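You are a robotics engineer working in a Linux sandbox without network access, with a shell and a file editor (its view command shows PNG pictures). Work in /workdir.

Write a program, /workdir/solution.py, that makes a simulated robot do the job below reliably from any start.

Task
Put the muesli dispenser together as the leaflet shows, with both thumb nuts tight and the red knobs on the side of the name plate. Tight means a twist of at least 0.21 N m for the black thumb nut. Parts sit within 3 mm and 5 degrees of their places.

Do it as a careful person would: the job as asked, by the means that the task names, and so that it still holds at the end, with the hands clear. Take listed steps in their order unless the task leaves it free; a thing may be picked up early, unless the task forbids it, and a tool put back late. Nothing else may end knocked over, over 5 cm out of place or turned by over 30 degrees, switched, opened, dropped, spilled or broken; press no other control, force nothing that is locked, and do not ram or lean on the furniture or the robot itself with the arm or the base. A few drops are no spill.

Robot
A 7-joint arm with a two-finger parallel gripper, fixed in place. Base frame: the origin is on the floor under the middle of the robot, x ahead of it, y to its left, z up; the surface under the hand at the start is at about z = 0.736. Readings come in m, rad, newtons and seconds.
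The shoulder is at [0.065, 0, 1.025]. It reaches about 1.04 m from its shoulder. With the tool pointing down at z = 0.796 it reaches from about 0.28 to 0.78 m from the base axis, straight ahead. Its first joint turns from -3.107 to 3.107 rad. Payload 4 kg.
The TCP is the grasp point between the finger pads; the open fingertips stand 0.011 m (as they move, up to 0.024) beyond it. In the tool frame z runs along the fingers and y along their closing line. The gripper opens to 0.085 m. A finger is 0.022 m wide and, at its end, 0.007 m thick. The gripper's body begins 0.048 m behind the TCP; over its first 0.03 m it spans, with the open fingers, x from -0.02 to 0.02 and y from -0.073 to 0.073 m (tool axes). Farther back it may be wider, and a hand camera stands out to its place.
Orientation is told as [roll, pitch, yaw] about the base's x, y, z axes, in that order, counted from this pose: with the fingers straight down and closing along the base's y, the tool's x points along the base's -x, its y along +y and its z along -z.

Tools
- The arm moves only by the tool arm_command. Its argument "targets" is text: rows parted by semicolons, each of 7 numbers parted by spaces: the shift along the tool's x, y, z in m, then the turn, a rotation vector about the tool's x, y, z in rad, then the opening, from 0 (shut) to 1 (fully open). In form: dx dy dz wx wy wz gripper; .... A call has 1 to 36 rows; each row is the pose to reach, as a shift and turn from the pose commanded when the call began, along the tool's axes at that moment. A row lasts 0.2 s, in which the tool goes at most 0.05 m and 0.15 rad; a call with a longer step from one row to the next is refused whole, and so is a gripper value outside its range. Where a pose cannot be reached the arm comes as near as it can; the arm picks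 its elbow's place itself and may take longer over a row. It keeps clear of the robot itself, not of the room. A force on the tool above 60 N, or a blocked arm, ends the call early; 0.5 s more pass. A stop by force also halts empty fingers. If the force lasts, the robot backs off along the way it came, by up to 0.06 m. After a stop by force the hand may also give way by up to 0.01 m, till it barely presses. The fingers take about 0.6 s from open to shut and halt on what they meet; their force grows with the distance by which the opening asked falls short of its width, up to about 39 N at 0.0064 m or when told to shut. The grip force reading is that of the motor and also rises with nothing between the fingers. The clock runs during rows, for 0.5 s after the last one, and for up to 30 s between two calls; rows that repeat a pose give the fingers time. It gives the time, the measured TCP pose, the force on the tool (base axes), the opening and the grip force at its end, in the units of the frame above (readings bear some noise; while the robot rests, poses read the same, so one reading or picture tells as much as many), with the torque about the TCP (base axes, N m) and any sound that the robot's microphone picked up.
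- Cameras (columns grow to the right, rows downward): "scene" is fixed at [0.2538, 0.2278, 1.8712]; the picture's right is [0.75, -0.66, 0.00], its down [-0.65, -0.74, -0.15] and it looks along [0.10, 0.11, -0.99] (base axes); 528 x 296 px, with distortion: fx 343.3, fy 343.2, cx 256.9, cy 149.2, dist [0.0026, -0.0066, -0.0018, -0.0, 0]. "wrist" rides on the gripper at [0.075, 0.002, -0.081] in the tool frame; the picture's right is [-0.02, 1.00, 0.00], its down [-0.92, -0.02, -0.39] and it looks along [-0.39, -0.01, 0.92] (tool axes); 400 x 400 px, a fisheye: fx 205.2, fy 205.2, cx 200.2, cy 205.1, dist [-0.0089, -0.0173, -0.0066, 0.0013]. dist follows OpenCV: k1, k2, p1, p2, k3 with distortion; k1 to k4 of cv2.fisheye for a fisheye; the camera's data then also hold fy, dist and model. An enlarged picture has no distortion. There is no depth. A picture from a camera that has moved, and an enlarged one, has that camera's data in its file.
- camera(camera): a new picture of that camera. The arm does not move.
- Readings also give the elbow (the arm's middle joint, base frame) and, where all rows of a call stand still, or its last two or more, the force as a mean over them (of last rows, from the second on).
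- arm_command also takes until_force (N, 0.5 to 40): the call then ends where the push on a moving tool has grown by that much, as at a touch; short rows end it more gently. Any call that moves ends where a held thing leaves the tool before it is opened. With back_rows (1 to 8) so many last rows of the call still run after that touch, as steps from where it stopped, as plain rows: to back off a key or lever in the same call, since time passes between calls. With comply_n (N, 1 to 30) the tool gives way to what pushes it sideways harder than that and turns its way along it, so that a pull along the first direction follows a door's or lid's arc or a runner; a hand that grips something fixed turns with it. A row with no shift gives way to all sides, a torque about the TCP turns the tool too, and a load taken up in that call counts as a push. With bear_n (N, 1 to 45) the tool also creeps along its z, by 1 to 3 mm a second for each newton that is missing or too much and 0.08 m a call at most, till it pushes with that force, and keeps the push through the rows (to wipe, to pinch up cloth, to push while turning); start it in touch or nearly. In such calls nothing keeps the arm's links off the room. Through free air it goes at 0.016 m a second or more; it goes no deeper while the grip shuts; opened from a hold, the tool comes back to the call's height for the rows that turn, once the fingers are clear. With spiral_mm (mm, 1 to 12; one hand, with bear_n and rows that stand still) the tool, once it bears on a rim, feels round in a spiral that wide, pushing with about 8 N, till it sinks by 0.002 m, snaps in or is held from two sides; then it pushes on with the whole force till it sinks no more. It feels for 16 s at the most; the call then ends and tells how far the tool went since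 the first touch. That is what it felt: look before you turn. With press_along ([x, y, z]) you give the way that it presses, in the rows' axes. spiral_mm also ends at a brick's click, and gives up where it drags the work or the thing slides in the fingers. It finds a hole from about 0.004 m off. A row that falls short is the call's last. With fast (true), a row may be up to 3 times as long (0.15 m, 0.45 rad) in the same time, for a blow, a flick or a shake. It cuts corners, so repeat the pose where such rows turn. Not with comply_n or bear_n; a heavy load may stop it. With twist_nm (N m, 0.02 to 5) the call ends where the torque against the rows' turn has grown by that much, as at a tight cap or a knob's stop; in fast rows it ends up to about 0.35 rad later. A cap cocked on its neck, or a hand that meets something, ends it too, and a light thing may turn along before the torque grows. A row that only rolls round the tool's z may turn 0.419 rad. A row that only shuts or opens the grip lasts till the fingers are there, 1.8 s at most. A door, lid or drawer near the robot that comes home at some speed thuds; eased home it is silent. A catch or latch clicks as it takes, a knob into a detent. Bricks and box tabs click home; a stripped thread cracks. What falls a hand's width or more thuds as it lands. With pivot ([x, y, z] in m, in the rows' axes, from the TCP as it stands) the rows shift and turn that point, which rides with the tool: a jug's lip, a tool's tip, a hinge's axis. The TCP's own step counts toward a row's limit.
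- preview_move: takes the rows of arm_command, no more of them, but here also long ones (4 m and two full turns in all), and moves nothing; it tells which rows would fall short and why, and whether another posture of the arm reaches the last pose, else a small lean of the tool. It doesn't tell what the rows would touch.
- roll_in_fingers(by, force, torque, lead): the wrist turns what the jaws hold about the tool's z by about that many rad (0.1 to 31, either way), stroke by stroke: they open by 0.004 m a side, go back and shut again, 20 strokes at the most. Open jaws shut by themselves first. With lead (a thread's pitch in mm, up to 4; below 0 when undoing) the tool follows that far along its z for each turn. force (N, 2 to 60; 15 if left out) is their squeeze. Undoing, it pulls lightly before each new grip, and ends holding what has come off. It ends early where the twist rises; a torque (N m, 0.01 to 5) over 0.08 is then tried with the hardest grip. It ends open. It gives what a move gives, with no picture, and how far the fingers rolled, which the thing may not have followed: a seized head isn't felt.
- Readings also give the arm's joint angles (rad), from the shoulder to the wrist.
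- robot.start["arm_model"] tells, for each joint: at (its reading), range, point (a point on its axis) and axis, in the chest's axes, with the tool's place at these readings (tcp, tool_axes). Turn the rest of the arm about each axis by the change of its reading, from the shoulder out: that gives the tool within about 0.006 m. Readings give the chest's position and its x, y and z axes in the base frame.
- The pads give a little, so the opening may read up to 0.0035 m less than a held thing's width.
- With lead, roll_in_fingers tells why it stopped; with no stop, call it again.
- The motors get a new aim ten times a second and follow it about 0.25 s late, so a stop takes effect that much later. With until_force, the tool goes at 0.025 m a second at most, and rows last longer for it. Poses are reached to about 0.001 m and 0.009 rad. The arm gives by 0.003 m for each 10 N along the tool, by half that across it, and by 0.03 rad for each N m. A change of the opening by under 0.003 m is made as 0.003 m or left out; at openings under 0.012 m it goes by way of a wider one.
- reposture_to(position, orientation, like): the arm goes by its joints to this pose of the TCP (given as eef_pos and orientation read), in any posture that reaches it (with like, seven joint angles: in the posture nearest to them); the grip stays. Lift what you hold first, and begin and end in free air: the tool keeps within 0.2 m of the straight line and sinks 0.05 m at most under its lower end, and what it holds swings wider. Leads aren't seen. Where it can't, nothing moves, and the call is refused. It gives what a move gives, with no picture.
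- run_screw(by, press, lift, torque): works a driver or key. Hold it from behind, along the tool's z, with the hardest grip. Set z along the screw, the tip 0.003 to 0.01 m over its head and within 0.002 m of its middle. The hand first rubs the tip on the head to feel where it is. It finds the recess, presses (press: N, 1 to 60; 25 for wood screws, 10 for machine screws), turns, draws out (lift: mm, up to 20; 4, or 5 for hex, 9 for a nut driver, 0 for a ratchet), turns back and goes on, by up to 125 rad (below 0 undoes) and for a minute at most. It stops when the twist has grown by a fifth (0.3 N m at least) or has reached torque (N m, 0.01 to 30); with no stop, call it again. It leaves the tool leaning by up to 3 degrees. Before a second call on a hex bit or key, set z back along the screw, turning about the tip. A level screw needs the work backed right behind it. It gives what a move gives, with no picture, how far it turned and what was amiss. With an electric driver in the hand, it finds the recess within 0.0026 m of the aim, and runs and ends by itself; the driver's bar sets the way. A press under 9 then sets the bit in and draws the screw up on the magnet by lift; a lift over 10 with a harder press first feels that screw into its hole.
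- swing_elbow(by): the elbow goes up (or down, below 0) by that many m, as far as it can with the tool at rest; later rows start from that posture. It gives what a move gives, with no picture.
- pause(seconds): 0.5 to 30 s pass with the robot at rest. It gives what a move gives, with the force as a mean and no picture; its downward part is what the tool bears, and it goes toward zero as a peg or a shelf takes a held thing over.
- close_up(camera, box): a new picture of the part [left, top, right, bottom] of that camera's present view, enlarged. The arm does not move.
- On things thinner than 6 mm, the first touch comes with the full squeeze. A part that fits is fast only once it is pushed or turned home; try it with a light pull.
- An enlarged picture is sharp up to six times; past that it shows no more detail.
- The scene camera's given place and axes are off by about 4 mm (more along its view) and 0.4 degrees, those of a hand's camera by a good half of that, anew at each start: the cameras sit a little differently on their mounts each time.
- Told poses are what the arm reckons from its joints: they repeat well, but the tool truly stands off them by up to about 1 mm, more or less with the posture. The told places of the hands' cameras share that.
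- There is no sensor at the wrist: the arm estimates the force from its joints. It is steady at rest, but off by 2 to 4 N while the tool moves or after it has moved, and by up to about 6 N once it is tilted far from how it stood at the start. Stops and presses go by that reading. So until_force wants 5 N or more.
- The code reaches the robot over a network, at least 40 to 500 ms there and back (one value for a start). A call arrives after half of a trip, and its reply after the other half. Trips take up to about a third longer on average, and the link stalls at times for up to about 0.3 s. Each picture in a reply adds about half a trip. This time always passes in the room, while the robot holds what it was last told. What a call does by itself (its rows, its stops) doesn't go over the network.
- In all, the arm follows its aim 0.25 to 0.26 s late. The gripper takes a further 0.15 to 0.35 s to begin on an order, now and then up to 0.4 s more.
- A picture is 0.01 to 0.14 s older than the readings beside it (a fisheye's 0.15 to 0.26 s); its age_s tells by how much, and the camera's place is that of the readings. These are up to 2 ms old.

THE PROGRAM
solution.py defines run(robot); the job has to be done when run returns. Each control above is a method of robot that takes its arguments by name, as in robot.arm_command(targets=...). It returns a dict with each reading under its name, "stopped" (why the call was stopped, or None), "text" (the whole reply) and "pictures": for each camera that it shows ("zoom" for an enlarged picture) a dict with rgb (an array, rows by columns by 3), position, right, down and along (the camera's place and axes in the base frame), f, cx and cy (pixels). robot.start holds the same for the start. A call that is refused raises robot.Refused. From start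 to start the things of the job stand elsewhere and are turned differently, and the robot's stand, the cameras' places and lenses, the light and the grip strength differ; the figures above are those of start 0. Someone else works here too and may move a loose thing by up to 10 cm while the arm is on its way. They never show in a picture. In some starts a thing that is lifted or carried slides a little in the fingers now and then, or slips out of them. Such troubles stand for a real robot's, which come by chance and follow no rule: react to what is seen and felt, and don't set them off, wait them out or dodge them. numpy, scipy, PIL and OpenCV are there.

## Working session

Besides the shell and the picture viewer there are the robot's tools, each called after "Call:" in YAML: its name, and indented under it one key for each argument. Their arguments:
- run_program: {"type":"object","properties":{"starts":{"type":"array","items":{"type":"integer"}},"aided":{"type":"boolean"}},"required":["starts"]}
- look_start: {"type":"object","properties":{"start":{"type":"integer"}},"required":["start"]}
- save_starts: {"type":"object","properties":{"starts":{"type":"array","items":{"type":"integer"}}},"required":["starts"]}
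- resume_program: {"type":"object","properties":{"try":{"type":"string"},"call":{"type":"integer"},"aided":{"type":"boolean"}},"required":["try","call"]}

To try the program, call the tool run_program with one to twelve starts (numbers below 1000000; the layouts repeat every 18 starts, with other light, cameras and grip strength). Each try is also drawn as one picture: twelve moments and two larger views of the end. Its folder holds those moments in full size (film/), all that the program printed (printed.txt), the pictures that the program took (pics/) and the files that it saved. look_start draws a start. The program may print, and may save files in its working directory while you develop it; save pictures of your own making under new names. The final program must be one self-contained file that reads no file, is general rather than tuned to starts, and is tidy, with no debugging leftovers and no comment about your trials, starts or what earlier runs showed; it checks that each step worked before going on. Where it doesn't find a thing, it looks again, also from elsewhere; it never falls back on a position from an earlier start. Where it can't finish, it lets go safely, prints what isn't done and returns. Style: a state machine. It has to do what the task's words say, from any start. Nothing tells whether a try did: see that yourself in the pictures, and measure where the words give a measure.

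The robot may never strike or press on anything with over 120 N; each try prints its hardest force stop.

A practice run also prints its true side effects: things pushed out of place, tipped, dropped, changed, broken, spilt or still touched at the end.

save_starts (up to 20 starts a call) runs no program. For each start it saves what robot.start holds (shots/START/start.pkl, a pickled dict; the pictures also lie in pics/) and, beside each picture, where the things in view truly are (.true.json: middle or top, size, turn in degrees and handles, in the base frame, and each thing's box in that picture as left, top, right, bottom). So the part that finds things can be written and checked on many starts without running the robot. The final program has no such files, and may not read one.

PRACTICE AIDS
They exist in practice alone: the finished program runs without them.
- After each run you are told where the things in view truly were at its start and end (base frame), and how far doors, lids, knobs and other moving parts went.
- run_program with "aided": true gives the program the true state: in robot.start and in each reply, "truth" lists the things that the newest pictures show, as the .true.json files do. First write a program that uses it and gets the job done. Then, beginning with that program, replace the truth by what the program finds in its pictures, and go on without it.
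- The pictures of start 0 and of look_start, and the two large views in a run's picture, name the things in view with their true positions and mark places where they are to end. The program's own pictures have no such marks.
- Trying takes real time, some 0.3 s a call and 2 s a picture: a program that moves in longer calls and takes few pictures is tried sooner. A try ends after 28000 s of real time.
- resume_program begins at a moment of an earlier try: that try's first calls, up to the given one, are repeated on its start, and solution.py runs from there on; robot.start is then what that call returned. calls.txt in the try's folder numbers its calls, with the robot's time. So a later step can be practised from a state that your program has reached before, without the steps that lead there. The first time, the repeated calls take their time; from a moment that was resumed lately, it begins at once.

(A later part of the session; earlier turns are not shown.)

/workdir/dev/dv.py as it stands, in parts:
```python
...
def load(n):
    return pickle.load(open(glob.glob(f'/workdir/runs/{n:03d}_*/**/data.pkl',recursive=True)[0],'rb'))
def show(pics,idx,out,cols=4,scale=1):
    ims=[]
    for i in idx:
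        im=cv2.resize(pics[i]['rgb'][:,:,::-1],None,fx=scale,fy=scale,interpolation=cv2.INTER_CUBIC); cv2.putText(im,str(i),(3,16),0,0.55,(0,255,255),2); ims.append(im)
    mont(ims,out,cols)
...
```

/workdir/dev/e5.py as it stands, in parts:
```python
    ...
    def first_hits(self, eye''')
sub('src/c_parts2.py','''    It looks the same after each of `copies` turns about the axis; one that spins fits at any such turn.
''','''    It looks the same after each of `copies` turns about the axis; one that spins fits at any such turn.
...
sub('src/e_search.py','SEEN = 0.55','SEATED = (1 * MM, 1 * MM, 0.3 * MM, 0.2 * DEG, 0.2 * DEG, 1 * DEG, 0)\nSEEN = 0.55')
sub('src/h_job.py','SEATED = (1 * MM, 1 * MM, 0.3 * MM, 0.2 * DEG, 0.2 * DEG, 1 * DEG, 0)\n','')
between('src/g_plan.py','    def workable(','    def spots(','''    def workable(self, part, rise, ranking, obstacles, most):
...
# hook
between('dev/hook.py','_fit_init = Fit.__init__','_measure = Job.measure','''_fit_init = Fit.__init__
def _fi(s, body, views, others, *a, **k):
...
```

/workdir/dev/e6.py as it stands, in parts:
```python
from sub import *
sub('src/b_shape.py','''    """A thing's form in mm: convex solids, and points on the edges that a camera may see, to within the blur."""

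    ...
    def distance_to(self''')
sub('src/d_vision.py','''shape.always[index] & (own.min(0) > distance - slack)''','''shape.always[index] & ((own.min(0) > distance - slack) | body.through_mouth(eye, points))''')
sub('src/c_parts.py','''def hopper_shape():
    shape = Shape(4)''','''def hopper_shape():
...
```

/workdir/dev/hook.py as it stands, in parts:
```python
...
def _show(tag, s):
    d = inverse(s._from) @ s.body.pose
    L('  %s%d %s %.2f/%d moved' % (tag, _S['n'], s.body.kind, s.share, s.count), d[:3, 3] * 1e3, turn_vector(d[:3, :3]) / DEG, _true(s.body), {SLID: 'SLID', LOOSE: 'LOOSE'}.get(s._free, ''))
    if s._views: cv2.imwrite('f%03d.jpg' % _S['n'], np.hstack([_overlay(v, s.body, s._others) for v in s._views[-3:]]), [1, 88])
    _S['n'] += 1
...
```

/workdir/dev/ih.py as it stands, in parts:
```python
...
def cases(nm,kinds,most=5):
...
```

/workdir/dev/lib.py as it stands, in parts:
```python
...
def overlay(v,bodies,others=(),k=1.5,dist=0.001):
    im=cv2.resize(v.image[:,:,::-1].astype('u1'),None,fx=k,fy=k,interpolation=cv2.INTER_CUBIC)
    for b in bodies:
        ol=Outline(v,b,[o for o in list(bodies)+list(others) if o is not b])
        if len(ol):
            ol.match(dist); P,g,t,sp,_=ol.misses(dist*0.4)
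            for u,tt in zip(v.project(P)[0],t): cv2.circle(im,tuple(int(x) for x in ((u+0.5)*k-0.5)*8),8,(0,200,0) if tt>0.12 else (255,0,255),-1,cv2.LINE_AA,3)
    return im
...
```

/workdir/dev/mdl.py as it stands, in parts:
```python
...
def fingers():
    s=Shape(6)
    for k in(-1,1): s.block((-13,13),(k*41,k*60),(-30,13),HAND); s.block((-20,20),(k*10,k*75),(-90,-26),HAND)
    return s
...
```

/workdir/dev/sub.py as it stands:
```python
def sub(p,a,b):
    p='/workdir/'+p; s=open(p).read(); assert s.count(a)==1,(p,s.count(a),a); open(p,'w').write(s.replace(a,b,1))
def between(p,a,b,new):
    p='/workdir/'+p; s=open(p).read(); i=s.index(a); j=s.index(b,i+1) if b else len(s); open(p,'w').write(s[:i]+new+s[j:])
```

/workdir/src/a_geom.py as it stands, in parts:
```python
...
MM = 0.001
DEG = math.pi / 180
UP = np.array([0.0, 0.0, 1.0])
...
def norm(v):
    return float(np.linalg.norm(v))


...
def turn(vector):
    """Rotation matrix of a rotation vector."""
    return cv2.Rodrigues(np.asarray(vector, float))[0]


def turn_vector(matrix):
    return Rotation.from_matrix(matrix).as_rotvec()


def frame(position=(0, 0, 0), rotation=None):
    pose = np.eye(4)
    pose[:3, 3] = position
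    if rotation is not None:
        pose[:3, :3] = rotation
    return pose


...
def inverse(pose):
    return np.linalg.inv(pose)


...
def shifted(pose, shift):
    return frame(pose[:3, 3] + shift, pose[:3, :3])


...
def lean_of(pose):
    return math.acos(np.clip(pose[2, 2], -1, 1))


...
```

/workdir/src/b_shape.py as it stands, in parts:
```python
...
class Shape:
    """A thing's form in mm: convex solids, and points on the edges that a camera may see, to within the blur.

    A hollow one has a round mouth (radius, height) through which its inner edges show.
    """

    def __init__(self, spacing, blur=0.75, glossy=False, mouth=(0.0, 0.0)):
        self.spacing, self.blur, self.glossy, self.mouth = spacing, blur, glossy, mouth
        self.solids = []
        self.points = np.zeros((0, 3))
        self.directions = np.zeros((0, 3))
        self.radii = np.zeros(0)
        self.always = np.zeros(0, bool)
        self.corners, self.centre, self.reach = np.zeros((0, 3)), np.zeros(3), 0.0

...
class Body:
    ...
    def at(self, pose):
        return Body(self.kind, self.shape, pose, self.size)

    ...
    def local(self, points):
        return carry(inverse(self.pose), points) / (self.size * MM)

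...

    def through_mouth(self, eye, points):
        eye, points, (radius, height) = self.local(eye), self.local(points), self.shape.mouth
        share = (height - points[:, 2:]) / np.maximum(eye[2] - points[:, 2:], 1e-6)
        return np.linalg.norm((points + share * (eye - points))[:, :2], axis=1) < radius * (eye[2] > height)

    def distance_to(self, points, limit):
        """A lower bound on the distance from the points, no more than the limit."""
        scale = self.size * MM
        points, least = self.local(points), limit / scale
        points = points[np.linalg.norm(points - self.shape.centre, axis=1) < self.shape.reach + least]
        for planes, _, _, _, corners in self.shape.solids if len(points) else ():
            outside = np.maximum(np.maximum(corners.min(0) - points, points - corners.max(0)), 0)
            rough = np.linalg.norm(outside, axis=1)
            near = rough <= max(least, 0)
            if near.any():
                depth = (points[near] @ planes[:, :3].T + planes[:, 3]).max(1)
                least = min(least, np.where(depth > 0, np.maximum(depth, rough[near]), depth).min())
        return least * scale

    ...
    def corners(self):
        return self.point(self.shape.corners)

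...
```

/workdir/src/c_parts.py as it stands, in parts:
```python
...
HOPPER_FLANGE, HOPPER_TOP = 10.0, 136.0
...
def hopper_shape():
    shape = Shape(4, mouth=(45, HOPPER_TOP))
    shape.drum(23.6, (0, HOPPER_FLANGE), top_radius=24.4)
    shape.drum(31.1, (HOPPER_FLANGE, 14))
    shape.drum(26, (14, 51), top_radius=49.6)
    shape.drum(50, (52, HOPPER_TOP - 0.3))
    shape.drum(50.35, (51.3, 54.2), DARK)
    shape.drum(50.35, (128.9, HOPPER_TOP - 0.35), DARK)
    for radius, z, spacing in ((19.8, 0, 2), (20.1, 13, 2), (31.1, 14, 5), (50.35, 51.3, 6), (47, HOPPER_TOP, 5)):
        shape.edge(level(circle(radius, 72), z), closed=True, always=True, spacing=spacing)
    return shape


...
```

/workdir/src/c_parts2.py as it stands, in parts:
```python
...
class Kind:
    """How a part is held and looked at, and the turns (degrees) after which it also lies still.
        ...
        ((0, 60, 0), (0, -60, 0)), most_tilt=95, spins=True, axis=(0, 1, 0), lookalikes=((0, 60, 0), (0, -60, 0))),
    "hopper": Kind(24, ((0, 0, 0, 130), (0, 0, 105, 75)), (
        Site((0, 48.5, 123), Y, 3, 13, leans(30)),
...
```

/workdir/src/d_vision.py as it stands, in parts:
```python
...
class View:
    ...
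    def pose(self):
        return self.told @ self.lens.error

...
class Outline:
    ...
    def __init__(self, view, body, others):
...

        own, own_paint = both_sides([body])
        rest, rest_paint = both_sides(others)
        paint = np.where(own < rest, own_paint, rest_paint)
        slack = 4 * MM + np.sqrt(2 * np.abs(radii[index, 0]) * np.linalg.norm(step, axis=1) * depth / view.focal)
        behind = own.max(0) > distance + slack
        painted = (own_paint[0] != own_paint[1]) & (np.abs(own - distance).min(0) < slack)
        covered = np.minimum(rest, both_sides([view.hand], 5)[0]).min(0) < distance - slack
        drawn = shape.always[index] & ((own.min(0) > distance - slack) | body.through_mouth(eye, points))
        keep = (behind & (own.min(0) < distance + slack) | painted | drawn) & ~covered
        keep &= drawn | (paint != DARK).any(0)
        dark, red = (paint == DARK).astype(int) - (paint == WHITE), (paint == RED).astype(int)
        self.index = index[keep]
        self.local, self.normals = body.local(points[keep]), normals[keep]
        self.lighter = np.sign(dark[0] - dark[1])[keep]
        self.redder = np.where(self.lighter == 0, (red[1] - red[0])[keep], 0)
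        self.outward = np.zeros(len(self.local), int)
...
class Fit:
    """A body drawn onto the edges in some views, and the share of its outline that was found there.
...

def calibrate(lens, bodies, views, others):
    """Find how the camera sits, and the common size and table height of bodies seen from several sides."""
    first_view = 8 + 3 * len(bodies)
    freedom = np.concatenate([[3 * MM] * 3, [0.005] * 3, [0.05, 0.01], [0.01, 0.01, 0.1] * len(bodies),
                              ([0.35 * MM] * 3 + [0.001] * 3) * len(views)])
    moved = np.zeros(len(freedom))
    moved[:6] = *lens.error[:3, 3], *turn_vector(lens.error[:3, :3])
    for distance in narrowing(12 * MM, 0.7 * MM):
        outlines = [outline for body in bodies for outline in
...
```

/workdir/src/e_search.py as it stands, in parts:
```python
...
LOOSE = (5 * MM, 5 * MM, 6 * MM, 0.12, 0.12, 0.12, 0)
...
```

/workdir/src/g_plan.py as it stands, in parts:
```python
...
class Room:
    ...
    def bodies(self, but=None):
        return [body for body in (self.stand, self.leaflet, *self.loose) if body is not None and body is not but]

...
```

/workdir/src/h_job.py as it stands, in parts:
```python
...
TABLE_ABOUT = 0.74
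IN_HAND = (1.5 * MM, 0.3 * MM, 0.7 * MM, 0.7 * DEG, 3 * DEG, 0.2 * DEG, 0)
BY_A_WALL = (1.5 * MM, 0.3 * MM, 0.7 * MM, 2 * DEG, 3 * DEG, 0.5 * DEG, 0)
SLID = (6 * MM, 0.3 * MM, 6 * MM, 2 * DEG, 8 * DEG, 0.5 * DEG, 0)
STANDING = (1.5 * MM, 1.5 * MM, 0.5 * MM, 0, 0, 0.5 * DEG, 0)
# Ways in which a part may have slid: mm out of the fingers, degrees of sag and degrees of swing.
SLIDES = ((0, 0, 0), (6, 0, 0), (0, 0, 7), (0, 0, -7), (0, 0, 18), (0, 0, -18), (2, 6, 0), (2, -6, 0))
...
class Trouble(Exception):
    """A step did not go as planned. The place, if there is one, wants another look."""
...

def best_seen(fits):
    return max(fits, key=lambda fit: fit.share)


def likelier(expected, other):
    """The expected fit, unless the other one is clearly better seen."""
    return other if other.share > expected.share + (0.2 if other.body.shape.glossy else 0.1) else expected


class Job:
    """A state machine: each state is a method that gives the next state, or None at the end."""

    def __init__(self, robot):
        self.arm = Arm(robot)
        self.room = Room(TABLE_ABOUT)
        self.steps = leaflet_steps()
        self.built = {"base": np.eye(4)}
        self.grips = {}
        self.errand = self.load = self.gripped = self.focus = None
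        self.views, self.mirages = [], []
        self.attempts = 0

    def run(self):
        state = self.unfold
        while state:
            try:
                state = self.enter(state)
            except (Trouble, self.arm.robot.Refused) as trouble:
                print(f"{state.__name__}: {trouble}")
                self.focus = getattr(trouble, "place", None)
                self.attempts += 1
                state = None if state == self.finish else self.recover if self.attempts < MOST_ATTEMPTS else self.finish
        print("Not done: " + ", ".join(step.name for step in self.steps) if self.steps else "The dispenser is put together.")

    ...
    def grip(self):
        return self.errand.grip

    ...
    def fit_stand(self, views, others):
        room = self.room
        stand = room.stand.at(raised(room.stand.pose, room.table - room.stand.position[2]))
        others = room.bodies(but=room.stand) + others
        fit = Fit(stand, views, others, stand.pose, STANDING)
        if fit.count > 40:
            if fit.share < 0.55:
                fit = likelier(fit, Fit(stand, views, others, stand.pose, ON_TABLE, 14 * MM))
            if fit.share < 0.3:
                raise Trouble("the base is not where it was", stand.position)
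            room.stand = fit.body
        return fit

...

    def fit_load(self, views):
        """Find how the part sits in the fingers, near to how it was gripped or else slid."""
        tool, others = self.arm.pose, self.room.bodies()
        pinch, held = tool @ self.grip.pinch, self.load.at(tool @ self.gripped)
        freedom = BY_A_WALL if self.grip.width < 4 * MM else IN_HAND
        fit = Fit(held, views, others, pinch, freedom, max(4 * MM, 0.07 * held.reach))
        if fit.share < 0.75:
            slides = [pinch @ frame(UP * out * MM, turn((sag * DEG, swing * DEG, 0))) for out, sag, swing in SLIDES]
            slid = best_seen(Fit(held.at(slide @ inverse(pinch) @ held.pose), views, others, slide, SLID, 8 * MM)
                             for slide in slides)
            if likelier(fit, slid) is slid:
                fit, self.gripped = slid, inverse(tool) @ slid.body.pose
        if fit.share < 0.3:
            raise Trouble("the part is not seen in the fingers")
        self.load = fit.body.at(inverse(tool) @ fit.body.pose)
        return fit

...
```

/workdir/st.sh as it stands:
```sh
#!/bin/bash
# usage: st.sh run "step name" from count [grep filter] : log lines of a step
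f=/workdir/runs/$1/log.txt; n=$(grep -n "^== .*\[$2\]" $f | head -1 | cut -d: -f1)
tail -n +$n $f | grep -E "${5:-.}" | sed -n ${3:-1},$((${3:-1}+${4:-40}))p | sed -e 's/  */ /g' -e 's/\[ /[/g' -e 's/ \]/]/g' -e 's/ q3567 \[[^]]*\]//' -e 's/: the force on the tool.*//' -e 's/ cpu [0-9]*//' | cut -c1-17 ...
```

```bash
cd /workdir/dev; cat > hp2.py <<'EOF'
from ih import *
ims=[]
FR=(3*MM,0.7*MM,3*MM,3*DEG,5*DEG,3*DEG,0)
for s in (108,109,111,112,114,116):
    k=0
    for tag,V,held,pinch,others,t in cases(f'016_start{s}',['hopper'],3):
        if norm(held.local(V[0].pose[:3,3])[:2])>75: continue
        fs=[Fit(held,V,others,pinch,fr,w*MM) for fr,w in ((BY_A_WALL,7),(BY_A_WALL,14),(FR,14))]
        print(tag[:10],*['| %.2f %s %.1f'%(f.share,((f.body.centre-t['centre'])@pinch[:3,:3]*1e3).round(1),lean_of(f.body.pose)/DEG-t['tilt']) for f in fs])
        k+=1
        if k<3 and s in(108,112,116): ims.append(overlay(V[0],[fs[2].body],others,1.4))
cv2.imwrite('../tmp/m.png',np.vstack([np.hstack(ims[0::2]),np.hstack(ims[1::2])]))
EOF
python3 hp2.py | sed 's/  */ /g'
```

```text
108 c523 l | 0.31 [1.2 0.5 2.3] -0.5 | 0.50 [-0. -0.9 1.2] -0.7 | 0.55 [ 0.2 -0.2 0.2] -0.9
108 c526 a | 0.48 [ 1. -1.3 1.3] 1.0 | 0.68 [-0.6 -1.2 1.2] 0.1 | 0.74 [-0.2 -0.8 0.1] -0.0
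108 c535 a | 0.54 [ 1. -0.3 1.1] 0.5 | 0.73 [-0.7 -0.2 1. ] -0.0 | 0.77 [-0.2 0.3 -0.2] 0.1
109 c594 l | 0.68 [-0.7 1.4 1.4] -0.0 | 0.68 [-0.7 1.4 1.4] -0.0 | 0.77 [-0.6 0.9 0.5] 0.3
109 c597 a | 0.70 [0.4 0.5 1.3] -0.7 | 0.69 [0.4 0.5 1.3] -0.7 | 0.62 [-0.9 0.9 3.6] -0.2
109 c606 a | 0.68 [-0.5 0.6 2.3] 0.5 | 0.68 [-0.5 0.6 2.3] 0.5 | 0.63 [-1.5 0.9 4.5] 0.1
111 c543 l | 0.43 [-1.3 0.4 -0.1] 0.8 | 0.43 [-1.3 0.4 -0.1] 0.8 | 0.47 [-1.1 1. 0.6] 1.1
111 c546 a | 0.63 [0.3 0.3 1. ] 0.6 | 0.63 [0.3 0.3 1. ] 0.6 | 0.57 [0.2 0.3 3.3] 0.2
111 c561 a | 0.60 [0.9 0. 0.8] 0.7 | 0.60 [0.9 0. 0.8] 0.7 | 0.69 [ 1.2 -0.5 -0.3] 0.4
111 c594 l | 0.52 [ 0.6 -1.5 1.5] -0.3 | 0.40 [-2.4 -2. 0.1] 2.0 | 0.39 [-2.9 -3.9 -0.3] 3.4
111 c598 a | 0.58 [ 0.3 -0.7 1.3] -0.4 | 0.57 [ 0.3 -0.7 1.3] -0.4 | 0.67 [ 0.5 -0.1 0.1] -0.3
111 c601 a | 0.59 [-0.1 -1. 0.9] -0.4 | 0.59 [-0.1 -1. 0.9] -0.4 | 0.67 [ 0.1 -0.4 -0.1] -0.3
112 c501 l | 0.55 [-0.8 -1.6 2. ] -0.9 | 0.55 [-0.7 -1.6 2. ] -0.9 | 0.67 [ 0.8 -0.1 -0. ] 0.4
112 c504 a | 0.64 [ 0.2 -1.4 2.1] -0.7 | 0.64 [ 0.2 -1.4 2. ] -0.7 | 0.74 [ 0.6 -0.9 0.8] -0.4
112 c510 a | 0.67 [-0.1 -1.4 2. ] -0.8 | 0.67 [-0.1 -1.4 2. ] -0.8 | 0.76 [ 0.3 -0.9 0.6] -0.4
114 c678 l | 0.45 [ 0.8 -0.7 1.7] -0.3 | 0.47 [ 0.5 -0.6 1.6] -0.5 | 0.50 [ 0.6 -0.5 1.4] -0.4
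114 c681 a | 0.59 [-0.4 0.1 1.5] -0.5 | 0.55 [-1.6 0.7 1. ] -1.1 | 0.64 [-1.4 1.3 0. ] -0.9
114 c696 a | 0.62 [-0.3 0.1 2. ] 0.5 | 0.62 [-0.3 0.1 2. ] 0.5 | 0.65 [-0.2 0.6 1.4] 0.4
116 c516 l | 0.52 [ 0.2 -1.8 2.7] 0.2 | 0.52 [ 0.3 -1.8 2.7] 0.2 | 0.63 [ 0.6 -1. 0.7] 0.8
116 c519 a | 0.46 [ 1.3 -1.3 0.9] -0.1 | 0.71 [-0.8 -1.2 1.2] -0.3 | 0.74 [-0.7 -1. 0.4] 0.0
116 c528 a | 0.69 [-0.6 -1.5 2.2] -0.3 | 0.70 [-0.6 -1.5 2.2] -0.3 | 0.73 [-0.7 -1.2 1.4] 0.1
```

View /workdir/tmp/m.png

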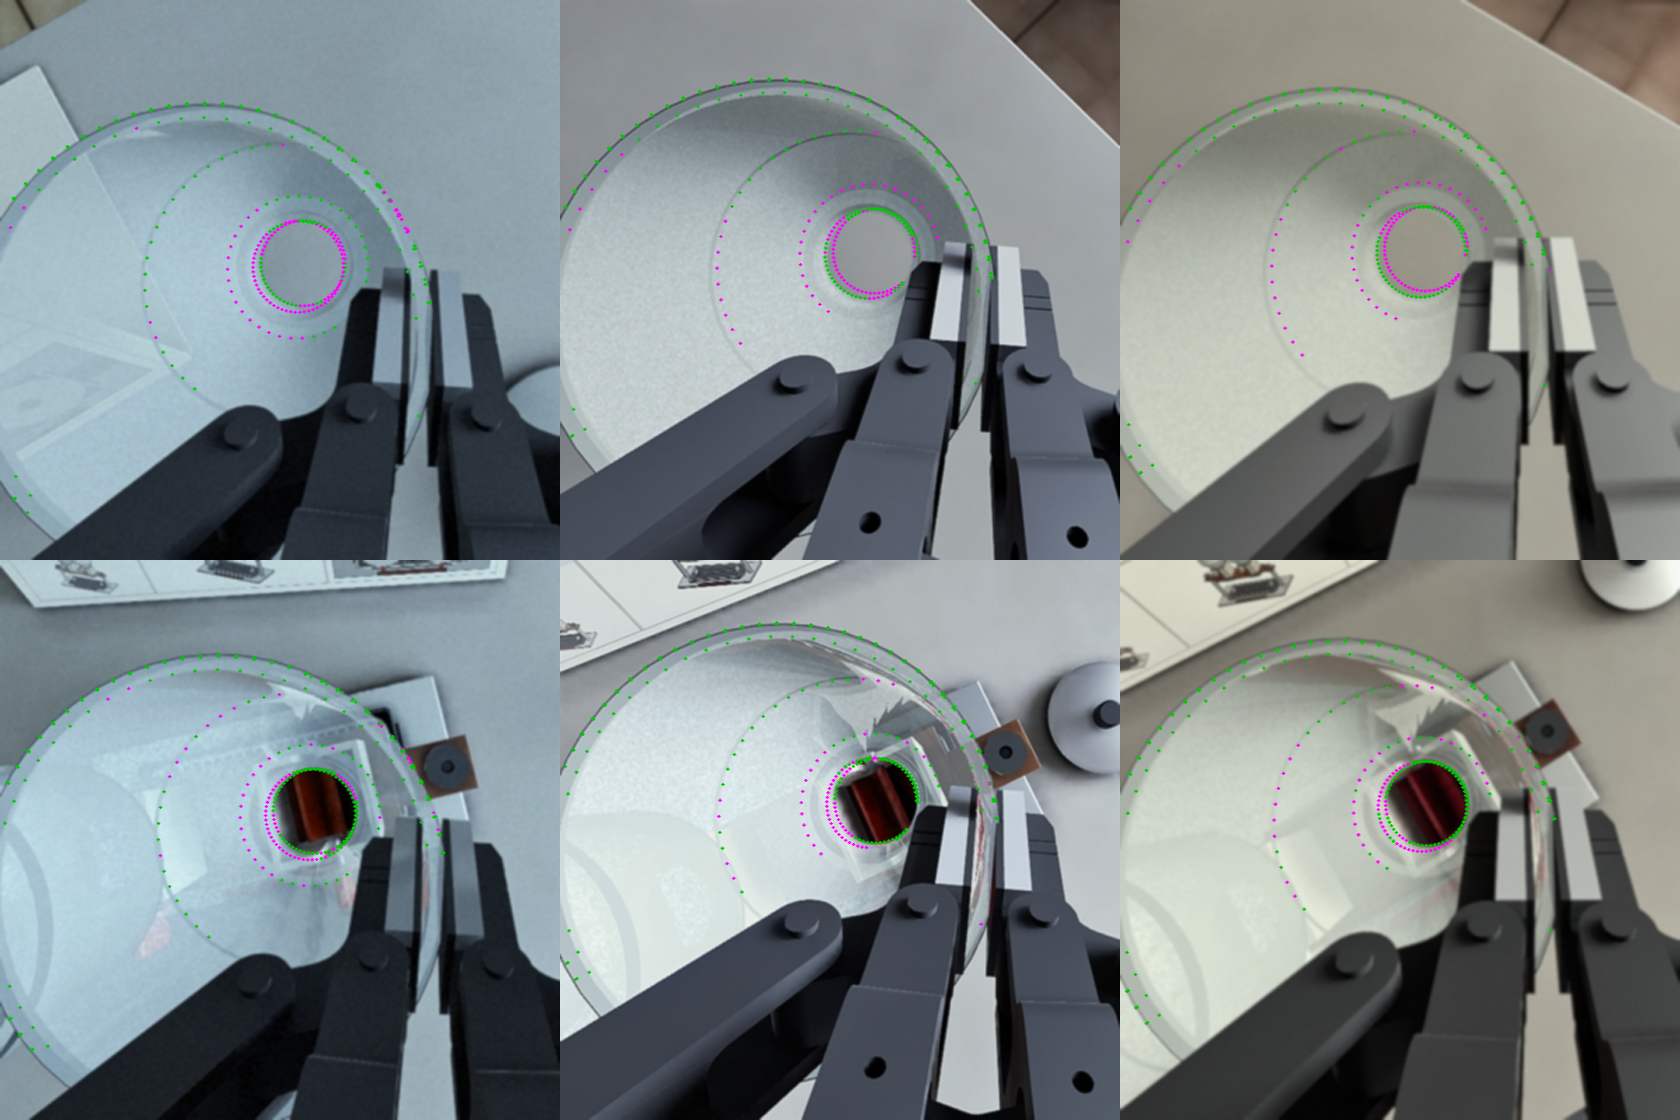

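```bash
cd /workdir/dev; cat > e7.py <<'EOF'
from sub import *
sub('src/b_shape.py','''    A hollow one has a round mouth (radius, height) through which its inner edges show.''','''    A hollow one has round openings (radius, height); its inner edges show where one can look through them all.''')
sub('src/b_shape.py','''glossy=False, mouth=(0.0, 0.0)):
        self.spacing, self.blur, self.glossy, self.mouth = spacing, blur, glossy, mouth''','''glossy=False, openings=((0, 0),)):
        self.spacing, self.blur, self.glossy, self.openings = spacing, blur, glossy, openings''')
between('src/b_shape.py','    def through_mouth(','    def distance_to(','''    def seen_through(self, eye, points):
        eye = self.local(eye)
        rays = self.local(points) - eye
        slopes = rays[:, :2] / (rays[:, 2:] + 1e-9)
        return np.all([np.linalg.norm(eye[:2] + slopes * (height - eye[2]), axis=1) < radius
                       for radius, height in self.shape.openings], 0)

''')
sub('src/d_vision.py','body.through_mouth(','body.seen_through(')
sub('src/c_parts.py','mouth=(45, HOPPER_TOP))','openings=((19.9, 0), (20.2, 13), (46, HOPPER_TOP)))')
sub('src/c_parts.py','((19.8, 0, 2), (20.1, 13, 2), (31.1, 14, 5), (50.35, 51.3, 6), (47, HOPPER_TOP, 5))','((19.8, 0, 1.5), (20.1, 13, 1.5), (47, HOPPER_TOP, 5))')
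sub('src/c_parts2.py','Kind(24, ((0, 0, 0, 130), (0, 0, 105, 75)), (','Kind(24, ((0, 0, 0, 130), (0, 0, 105, 75), (0, 0, 5, 50)), (')
sub('src/d_vision.py','''def calibrate(lens''','''def best_seen(fits):
    return max(fits, key=lambda fit: fit.share + fit.trust)


def likelier(expected, other, margin=0.1):
    """The expected fit, unless the other one is clearly better seen."""
    margin *= 2 if other.body.shape.glossy else 1
    return other if other.share > expected.share + margin and other.trust > 1.03 * expected.trust else expected


def slides(held, pinch):
    """Small moves that a pinched part may have made: down, swung between the pads, or sagged across them."""
    step = min(5 * MM / np.linalg.norm(held.corners() - pinch[:3, 3], axis=1).max(), 7 * DEG)
    turns = [frame(rotation=turn(axis * step * times)) for axis in (X, Y) for times in (1, -1, 3, -3)]
    return [frame(-UP * drop * MM) for drop in (3.5, 7, 11)] + [pinch @ by @ inverse(pinch) for by in turns]


def fit_in_fingers(held, pinch, freedom, views, others):
    """A fit of a held part near to how it was gripped, or else where it has slid to; and whether it has."""
    widest = max(4 * MM, 0.07 * held.reach)
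    fit = first = Fit(held, views, others, pinch, freedom, widest)
    for _ in range(3):
        if fit.share > 0.82:
            break
        tries = [Fit(held.at(slide @ held.pose), views, others, pinch, freedom) for slide in slides(held, pinch)]
        slid = best_seen(tries + [Fit(held, views, others, pinch, 3 * np.array(freedom), 2 * widest)])
        if likelier(fit, slid, 0.06) is fit:
            break
        fit, held = slid, slid.body
    return fit, fit is not first


def calibrate(lens''')
between('src/h_job.py','def best_seen(','class Job:','')
between('src/h_job.py','IN_HAND =','STANDING','''IN_HAND = (1.5 * MM, 0.3 * MM, 1 * MM, 0.7 * DEG, 3 * DEG, 0.2 * DEG, 0)
BY_A_WALL = (2.5 * MM, 0.4 * MM, 1.5 * MM, 2 * DEG, 3 * DEG, 1.5 * DEG, 0)
''')
between('src/h_job.py','# Ways in which a part may have slid','NUDGES','')
between('src/h_job.py','    def fit_load(','        if fit.share < 0.3:\n            raise Trouble("the part is not seen in','''    def fit_load(self, views):
        """Find how the part sits in the fingers."""
        tool, freedom = self.arm.pose, BY_A_WALL if self.grip.width < 4 * MM else IN_HAND
        held = self.load.at(tool @ self.gripped)
        fit, slid = fit_in_fingers(held, tool @ self.grip.pinch, freedom, views, self.room.bodies())
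        if slid:
            self.gripped = inverse(tool) @ fit.body.pose
''')
sub('dev/hook.py',"{SLID: 'SLID', LOOSE: 'LOOSE'}","{LOOSE: 'LOOSE'}")
EOF
grep -q fit_in_fingers ../src/d_vision.py || python3 e7.py
cat > ih4.py <<'EOF'
from ih import *
out=[]
for nm in sys.argv[3:]:
    for tag,V,held,pinch,others,t in cases(nm,sys.argv[2].split(','),4):
        f,slid=fit_in_fingers(held,pinch,BY_A_WALL if held.kind in('pan','grate','hopper') else IN_HAND,V,others)
        out.append((held.kind,tag,(f.share,f.trust,slid,*((f.body.centre-t['centre'])@pinch[:3,:3]*1e3),lean_of(f.body.pose)/DEG-t['tilt']),(held.centre-t['centre'])@pinch[:3,:3]*1e3))
pickle.dump(out,open(f'../tmp/{sys.argv[1]}.pkl','wb'))
EOF
cat > ih2.py <<'EOF'
import pickle,numpy as np
np.set_printoptions(suppress=True,precision=2,linewidth=200)
O=sum((pickle.load(open(f'../tmp/{k}.pkl','rb')) for k in 'ab'),[])
for kind in dict.fromkeys(o[0] for o in O):
    C=[o for o in O if o[0]==kind]; E=np.array([o[2] for o in C]); e=np.linalg.norm(E[:,3:6],axis=1)
    print(kind,len(C),'rms %.1f max %.1f tilt %.1f slid %d minshare %.2f'%(np.sqrt((e**2).mean()),e.max(),np.abs(E[:,6]).max(),E[:,2].sum(),E[:,0].min()))
    for o,x,r in zip(C,e,E):
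        if x>2.8 or abs(r[6])>2: print('    ',o[1],o[3].round(1),r.round(2))
EOF
K=pan,grate,deck,nut,chute,wheel,hopper,lid
(python3 ih4.py a $K 016_start{108,109,110,111} & python3 ih4.py b $K 016_start{112,114,116}; wait); python3 ih2.py | sed 's/  */ /g'
```

```text
pan 29 rms 1.4 max 2.6 tilt 2.4 slid 1 minshare 0.64
 114 c58 align [-1.8 -0.3 -5.9] [ 0.84 0.64 0. -0.61 -0.15 -2.33 2.36]
grate 28 rms 3.9 max 12.8 tilt 6.4 slid 3 minshare 0.57
 109 c99 align [ 3.2 -1.5 -10.5] [ 0.58 0.29 0. 4.76 -1.57 -9.12 -2.1 ]
 109 c107 align [ 3.4 -0. -10.5] [ 0.57 0.32 0. 3.45 0.02 -12.27 1.3 ]
 109 c112 insert [ 3.6 -0.6 -11.7] [ 0.69 0.4 1. 5.58 -0.38 -8.64 6.42]
deck 28 rms 1.0 max 1.9 tilt 0.9 slid 0 minshare 0.71
nut 42 rms 1.2 max 2.2 tilt 1.0 slid 0 minshare 0.80
chute 58 rms 1.1 max 5.1 tilt 0.7 slid 5 minshare 0.65
 114 c416 insert [ 1.1 0.4 -4.4] [ 0.64 0.31 0. 2.31 0.57 -4.51 0.74]
wheel 64 rms 1.3 max 2.8 tilt 3.1 slid 6 minshare 0.71
 116 c409 align [-1.2 0.8 0.2] [ 0.84 0.44 1. -1.43 -0.06 1. 2.15]
 116 c415 align [-0.8 0.9 0.2] [ 0.88 0.49 1. -0.95 0.03 0.96 2.87]
 116 c419 insert [-0.3 0.9 0.5] [ 0.76 0.45 1. -1.08 -0.29 1.18 -2.59]
 116 c464 align [-1.1 0.7 0.9] [ 0.88 0.51 1. -1.15 -0.59 1.89 -3.1 ]
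 116 c468 insert [-1. 1.3 0.9] [ 0.76 0.44 1. -1.51 0.12 1.77 -2.72]
hopper 64 rms 1.2 max 2.9 tilt 1.0 slid 13 minshare 0.57
 116 c516 lift [ 3.2 -1.9 2.4] [ 0.75 0.32 0. -1.02 -2.52 1.13 0.01]
lid 57 rms 1.0 max 1.9 tilt 0.8 slid 0 minshare 0.78
```

```bash
cd /workdir; ./st.sh 016_start111 "left nut" 1 26 "grip|fit_(part|load|seat)|OFF|STOP|== (tigh|start)"; echo; ./st.sh 016_start109 "right nut" 1 6 "fit_seat|== (insp)"; echo;  ./st.sh 016_start109 "left chute" 1 14 "grip|fit_part"; grep -h "would meet" runs/016*/log.txt | cut -c1-330; grep -h found runs/016*/log.txt | awk '{print $2, $(NF-2)}' | sort | awk '{a[$1]=a[$1]" "$2} END{for(k in a) print k, a[k]}'
```

```text
 grip nut cost 0.00 w 25.6 polar [1. 609. 775. 0. 0. -1.] 
 fit_part54 nut 0.90/324 moved [0.3 -0.5 -0.] [0. 0. 7.3] true [-0.3 -0.5 -0.3] tilt 0/0.0 yaw 7.9 
 fit_part55 nut 0.92/616 moved [0. 0.1 -0.1] [0. -0. -2.8] true [-0.2 -0.5 -0.4] tilt 0/0.0 yaw -14.9 
 fit_load56 nut 0.96/175 moved [-0.2 0.2 -0.] [0.3 0. -0.] true [-0.8 0.4 -0.9] tilt 0/0.1 yaw -14.9 
 fit_load57 nut 0.99/174 moved [-0.2 0.3 0.1] [0.4 -0. -0.] true [-0.6 0.2 -0.3] tilt 0/0.2 yaw -14.5 
 OFF [0.7 -0. 37.6] [0. 0.2 0.1] 
 fit_load59 nut 0.97/170 moved [-0.2 0.3 0.1] [0.4 -0. -0.] true [-0.5 0.4 -0.7] tilt 0/0.2 yaw -14.0 
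 OFF [0.7 0.1 12.1] [-0.1 -0.2 -0.4] 
 fit_load61 nut 0.99/170 moved [-0.2 0.4 0.2] [0.4 -0. -0.] true [-0.6 -0.7 -0.3] tilt 0/0.3 yaw -14.5 
 OFF [-0.3 0.8 11.5] [0.1 0.2 0.2] 
== start_thread [left nut] call 240
 c241 t411 arm_ 6 [626. 370.2 913.4] F [0. -0. -0.] Tz 0.12 w26.2 g21 STOP in row 6
 c244 t418 arm_ 6 [626.1 370.4 912.9] F [-0. 0. -1.] Tz -0.10 w26.2 g21 STOP in row 6
 grip nut cost 0.00 w 25.6 polar [33. 674. 914. -0. -5. -0.] 
 fit_part63 nut 0.99/282 moved [-0.3 -2.5 -2.] [-8.4 0.9 8.3] true [-1.5 -0.7 -2.9] tilt 0/8.5 yaw 14.0 LOOSE
 fit_part64 nut 0.87/556 moved [-0.1 1.2 1.2] [-4.6 1.5 0.1] true [-1. -0.3 -1.7] tilt 0/4.8 yaw 14.1 LOOSE
== tighten [left nut] call 256
 fit_seated66 nut 0.71/294 moved [-0.4 -0.2 -0.1] [0. -0. 0.1] true [-0.5 0.2 0.2] tilt 0/0.0 yaw -14.8 
 grip nut cost 0.00 w 25.6 polar [56. 687. 775. 0. -0. -25.] 
 fit_part67 nut 0.98/316 moved [-1.1 0.8 -0.] [0. -0. 9.5] true [-0.4 -0.3 -0.3] tilt 0/0.0 yaw 13.2 
 fit_part68 nut 0.97/622 moved [0.1 -0.1 -0.1] [0. -0. -5.9] true [-0.4 -0.2 -0.4] tilt 0/0.0 yaw -12.7 
 c320 t651 arm_ [443.8 569.2 834.2] F [-1. 0. 2.] Tz -0.11 w0.0 g17 STOP in row 7: the held thing left the tool; the commande 
 grip nut cost 0.00 w 25.6 polar [59. 700. 776. 30. -17. 61.] 
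 fit_part70 nut 1.00/262 moved [-0. 0.4 0.] [0. 0. -2.] true [-0.7 -0. -0.4] tilt 0/0.0 yaw -14.7 
 fit_part71 nut 0.97/486 moved [-0. -0.1 0.] [0. 0. -8.8] true [-0.7 0.1 -0.3] tilt 0/0.0 yaw -13.4 
 fit_load72 nut 1.00/168 moved [0.1 -0.3 -0.1] [0.2 0.1 -0.1] true [-1. 0.2 -0.8] tilt 0/0.2 yaw -13.6 
 fit_load73 nut 0.92/168 moved [0.1 -0.1 -0.1] [-0.5 0.1 -0.] true [-0.7 -0.1 -1.] tilt 1/0.6 yaw -2.0 

 fit_seated65 nut 0.94/264 moved [0.8 0.8 -0.3] [3.7 -3.2 12.1] true [-0.2 0.3 0.6] tilt 0/4.9 yaw 13.5 LOOSE
== inspect [right nut] call 422
 fit_seated67 nut 0.75/549 moved [-0.2 0. -0.3] [0. 0. -0.] true [0.3 -0.6 0.9] tilt 0/0.0 yaw 13.5 
 fit_seated79 chute 0.98/566 moved [-0.1 0.4 -0.1] [0. 0. -0.1] true [0.6 -0.9 0.6] tilt 0/0.0 yaw -0.4 
 fit_seated95 chute 0.96/440 moved [-0.4 0.4 -0.1] [-0. 0. -0.] true [-0. -0.1 0.7] tilt 0/0.0 yaw 0.5 
 fit_seated106 wheel 0.94/586 moved [0.6 1.5 -0.1] [0. 10.9 0.2] true [0.7 -0.3 1.3] tilt 11/11.1 yaw 0.5 
 fit_seated117 wheel 0.93/598 moved [-0.2 0. -0.] [-0. -6.9 0.1] true [0.2 -1.3 1.3] tilt 11/10.8 yaw 0.5 

 grip chute cost 0.00 w 56.8 polar [50. 558. 832. 0. -0. -17.] 
 fit_part68 chute 0.84/630 moved [0.2 0. 0.] [-0. -0. 0.4] true [0.5 -0.4 0.3] tilt 0/0.0 yaw -0.4 
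 grip chute cost 0.00 w 56.8 polar [50. 558. 832. 0. 0. 73.] 
 fit_part69 chute 0.96/512 moved [0.1 -0.1 0.] [0. 0. 0.] true [0.7 -0.4 0.4] tilt 0/0.0 yaw -0.4 
 fit_part70 chute 0.97/1076 moved [0.1 0.1 -0.] [0. 0. -0.] true [0.7 -0.3 0.3] tilt 0/0.0 yaw -0.4 
 grip chute cost 0.40 w 56.8 polar [20. 790. 834. -0. -20. -0.] 
 fit_part80 chute 0.88/574 moved [-0.5 0.3 0.1] [0. 0. -0.6] true [0.5 -1.1 0.4] tilt 0/0.0 yaw -0.5 
 grip chute cost 0.00 w 56.8 polar [20. 790. 834. -0. -20. -1.] ASIDE
 fit_part81 chute 0.86/580 moved [0. -0. 0.1] [-0. -0. 0.] true [0.5 -1.1 0.5] tilt 0/0.0 yaw -0.5 
 fit_part82 chute 0.88/1086 moved [-0.1 -0.1 0.1] [-0. -0. 0.] true [0.6 -1.2 0.6] tilt 0/0.0 yaw -0.5 
 grip chute cost 0.40 w 56.8 polar [55. 432. 833. 6. -8. 35.] 
 fit_part85 chute 0.87/702 moved [0. -0.8 0.] [-0. 0. 0.3] true [0.9 0. 0.3] tilt 0/0.0 yaw 0.3 
 fit_part86 chute 0.89/1137 moved [0. 0. 0.] [-0. 0. -0.] true [0.9 -0. 0.4] tilt 0/0.0 yaw 0.3 
 grip wheel cost 0.00 w 7.8 polar [4. 680. 782. 6. -8. 34.] 
 fit_part96 wheel 0.91/660 moved [-0.1 -0.1 0.] [-0. 0. 0.3] true [-0. -0.8 -0.1] tilt 0/0.0 yaw 0.8 
   c705 t1479 arm_ [  -7.3  407.6 1187.1] F [ 0. -1.  1.] Tz 0.05 w41.6 g0 q3567 [-1.4  0.4  1.5 -0.3]  EXTRA {'out of reach, approached as far as the arm can': "row 14 (row 14: the arm would meet the robot's body; short by 0.005 m and 0.017 rad)"}
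pan  0.58 0.63 0.66 0.68 0.75 0.79 0.86 0.87 0.97
wheel  0.83 0.84 0.86 0.87 0.88 0.89 0.89 0.90 0.90 0.91 0.91 0.91 0.92 0.92 0.94
nut  0.76 0.80 0.83 0.83 0.83 0.83 0.85 0.85 0.85 0.85 0.87 0.89 0.91 0.93 0.96 0.98
hopper  0.75 0.77 0.80 0.81 0.81 0.83 0.85 0.86 0.87 0.88 0.89 0.90 0.90 0.92
chute  0.65 0.74 0.79 0.80 0.81 0.82 0.83 0.83 0.83 0.88 0.88 0.89 0.93 0.96
lid  0.83 0.90 0.90 0.92 0.93 0.93 0.94 0.94 0.94 0.94 0.95 0.95 0.96 0.96 0.96 0.96 0.96
deck  0.87 0.93 0.93 0.94 0.95 0.96 0.96
grate  0.83 0.84 0.84 0.85 0.87 0.89 0.90 0.94
```

```bash
cd /workdir; for f in runs/01[56]*/log.txt; do awk -v n=${f:5:12} '/ w[0-9.]+ g/{match($0,/ w[0-9.]+/); w=substr($0,RSTART+2,RLENGTH-2)} /grip nut/{if(s)print n,W,s; s=""; W=$6} /(fit_load[0-9]+|fit[0-9]+) nut/ && w<30 {match($0,/yaw [-0-9.]+/); y=sprintf(" %.0f/%s",substr($0,RSTART+4,RLENGTH-4),w); if(y!=py)s=s y; py=y} END{if(s)print n,W,s}' $f; done | cut -c1-110; cd dev; cat > t.py <<'EOF'
from ih import *
ims=[]
for tag,V,held,pinch,others,t in list(cases('016_start109',['grate'],3))[1:]:
    fs=[Fit(held.at(shifted(held.pose,d*k*MM)),V,others,pinch,BY_A_WALL,8*MM) for d in (-UP,pinch[:3,2]) for k in (0,4,8,12)]
    print(tag,t['tilt'],*['\n %.2f %s %.1f'%(f.share,((f.body.centre-t['centre'])@pinch[:3,:3]*1e3).round(1),lean_of(f.body.pose)/DEG-t['tilt']) for f in fs])
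    b=best_seen(fs).body; d=inverse(pinch)@b.pose@inverse(held.pose)@pinch; print(d[:3,3]*1e3,turn_vector(d[:3,:3])/DEG)
    ims.append(np.hstack([overlay(v,[b],others,1.1) for v in V]))
cv2.imwrite('../tmp/m.png',np.vstack(ims))
EOF
python3 t.py
```

```text
015_start108 26.9  -4/27.3 -3/27.3 -4/27.3 -0/25.9
015_start108 26.9  4/26.5 5/25.7
015_start110 25.8  -2/26.5
015_start110 25.8  -4/26.9
015_start112 25.6  -5/26.2 -4/26.2
015_start112 25.6  2/25.8 1/25.8
015_start112 25.6  0/26.2 -0/26.2
015_start112 25.6  -3/26.2
015_start113 25.6  0/26.0 1/26.0
015_start113 25.6  -2/24.4
015_start113 25.6  -1/24.9
015_start114 25.5  0/26.4 -0/26.4
015_start114 25.5  -0/24.8 0/24.8 -0/24.8
015_start114 25.5  1/24.8 0/24.8
016_start108 26.9  -15/26.7 15/26.7
016_start108 26.9  -8/25.7
016_start109 26.5  -14/26.3
016_start109 26.5  -15/26.3 15/26.3
016_start110 25.8  -15/26.0
016_start110 25.8  14/26.0 15/26.0
016_start111 25.6  -15/26.2 -14/26.2
016_start111 25.6  -2/25.9
016_start112 25.6  -14/25.5 -14/25.1
016_start112 25.6  13/25.5
016_start114 25.5  -8/24.4
016_start114 25.5  -14/25.6
016_start116 25.1  13/24.8 12/24.8
016_start116 25.1  13/25.2 14/25.2
109 c99 align 3 
 0.57 [ 5.  -1.5 -8.9] -2.4 
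 0.62 [ 3.  -1.5 -6.2] -1.5 
 0.53 [-3.3 -1.6 -4. ] 0.9 
 0.50 [-5.7 -1.3 -1.7] 1.0 
 0.57 [ 5.  -1.5 -8.9] -2.4 
 0.64 [ 3.3 -1.4 -5.5] -2.6 
 0.65 [ 2.6 -1.3 -1.2] -2.6 
 0.71 [ 1.1 -1.2  1. ] -1.5
[-1.008  0.181 10.832] [-0.657 -2.165 -0.545]
109 c107 align 3 
 0.57 [  3.5   0.  -12.3] 1.3 
 0.58 [ 2.8  0.3 -5.8] 3.4 
 0.63 [ 1.4  0.5 -2.4] 3.0 
 0.80 [-1.1  0.5  0.9] 0.2 
 0.57 [  3.5   0.  -12.3] 1.3 
 0.66 [ 3.   0.2 -4.6] 4.7 
 0.61 [ 4.1  0.2 -1.4] 3.5 
 0.58 [3.  0.3 0.3] 4.5
[-4.024  0.453  9.784] [-0.882  2.617 -0.497]
```

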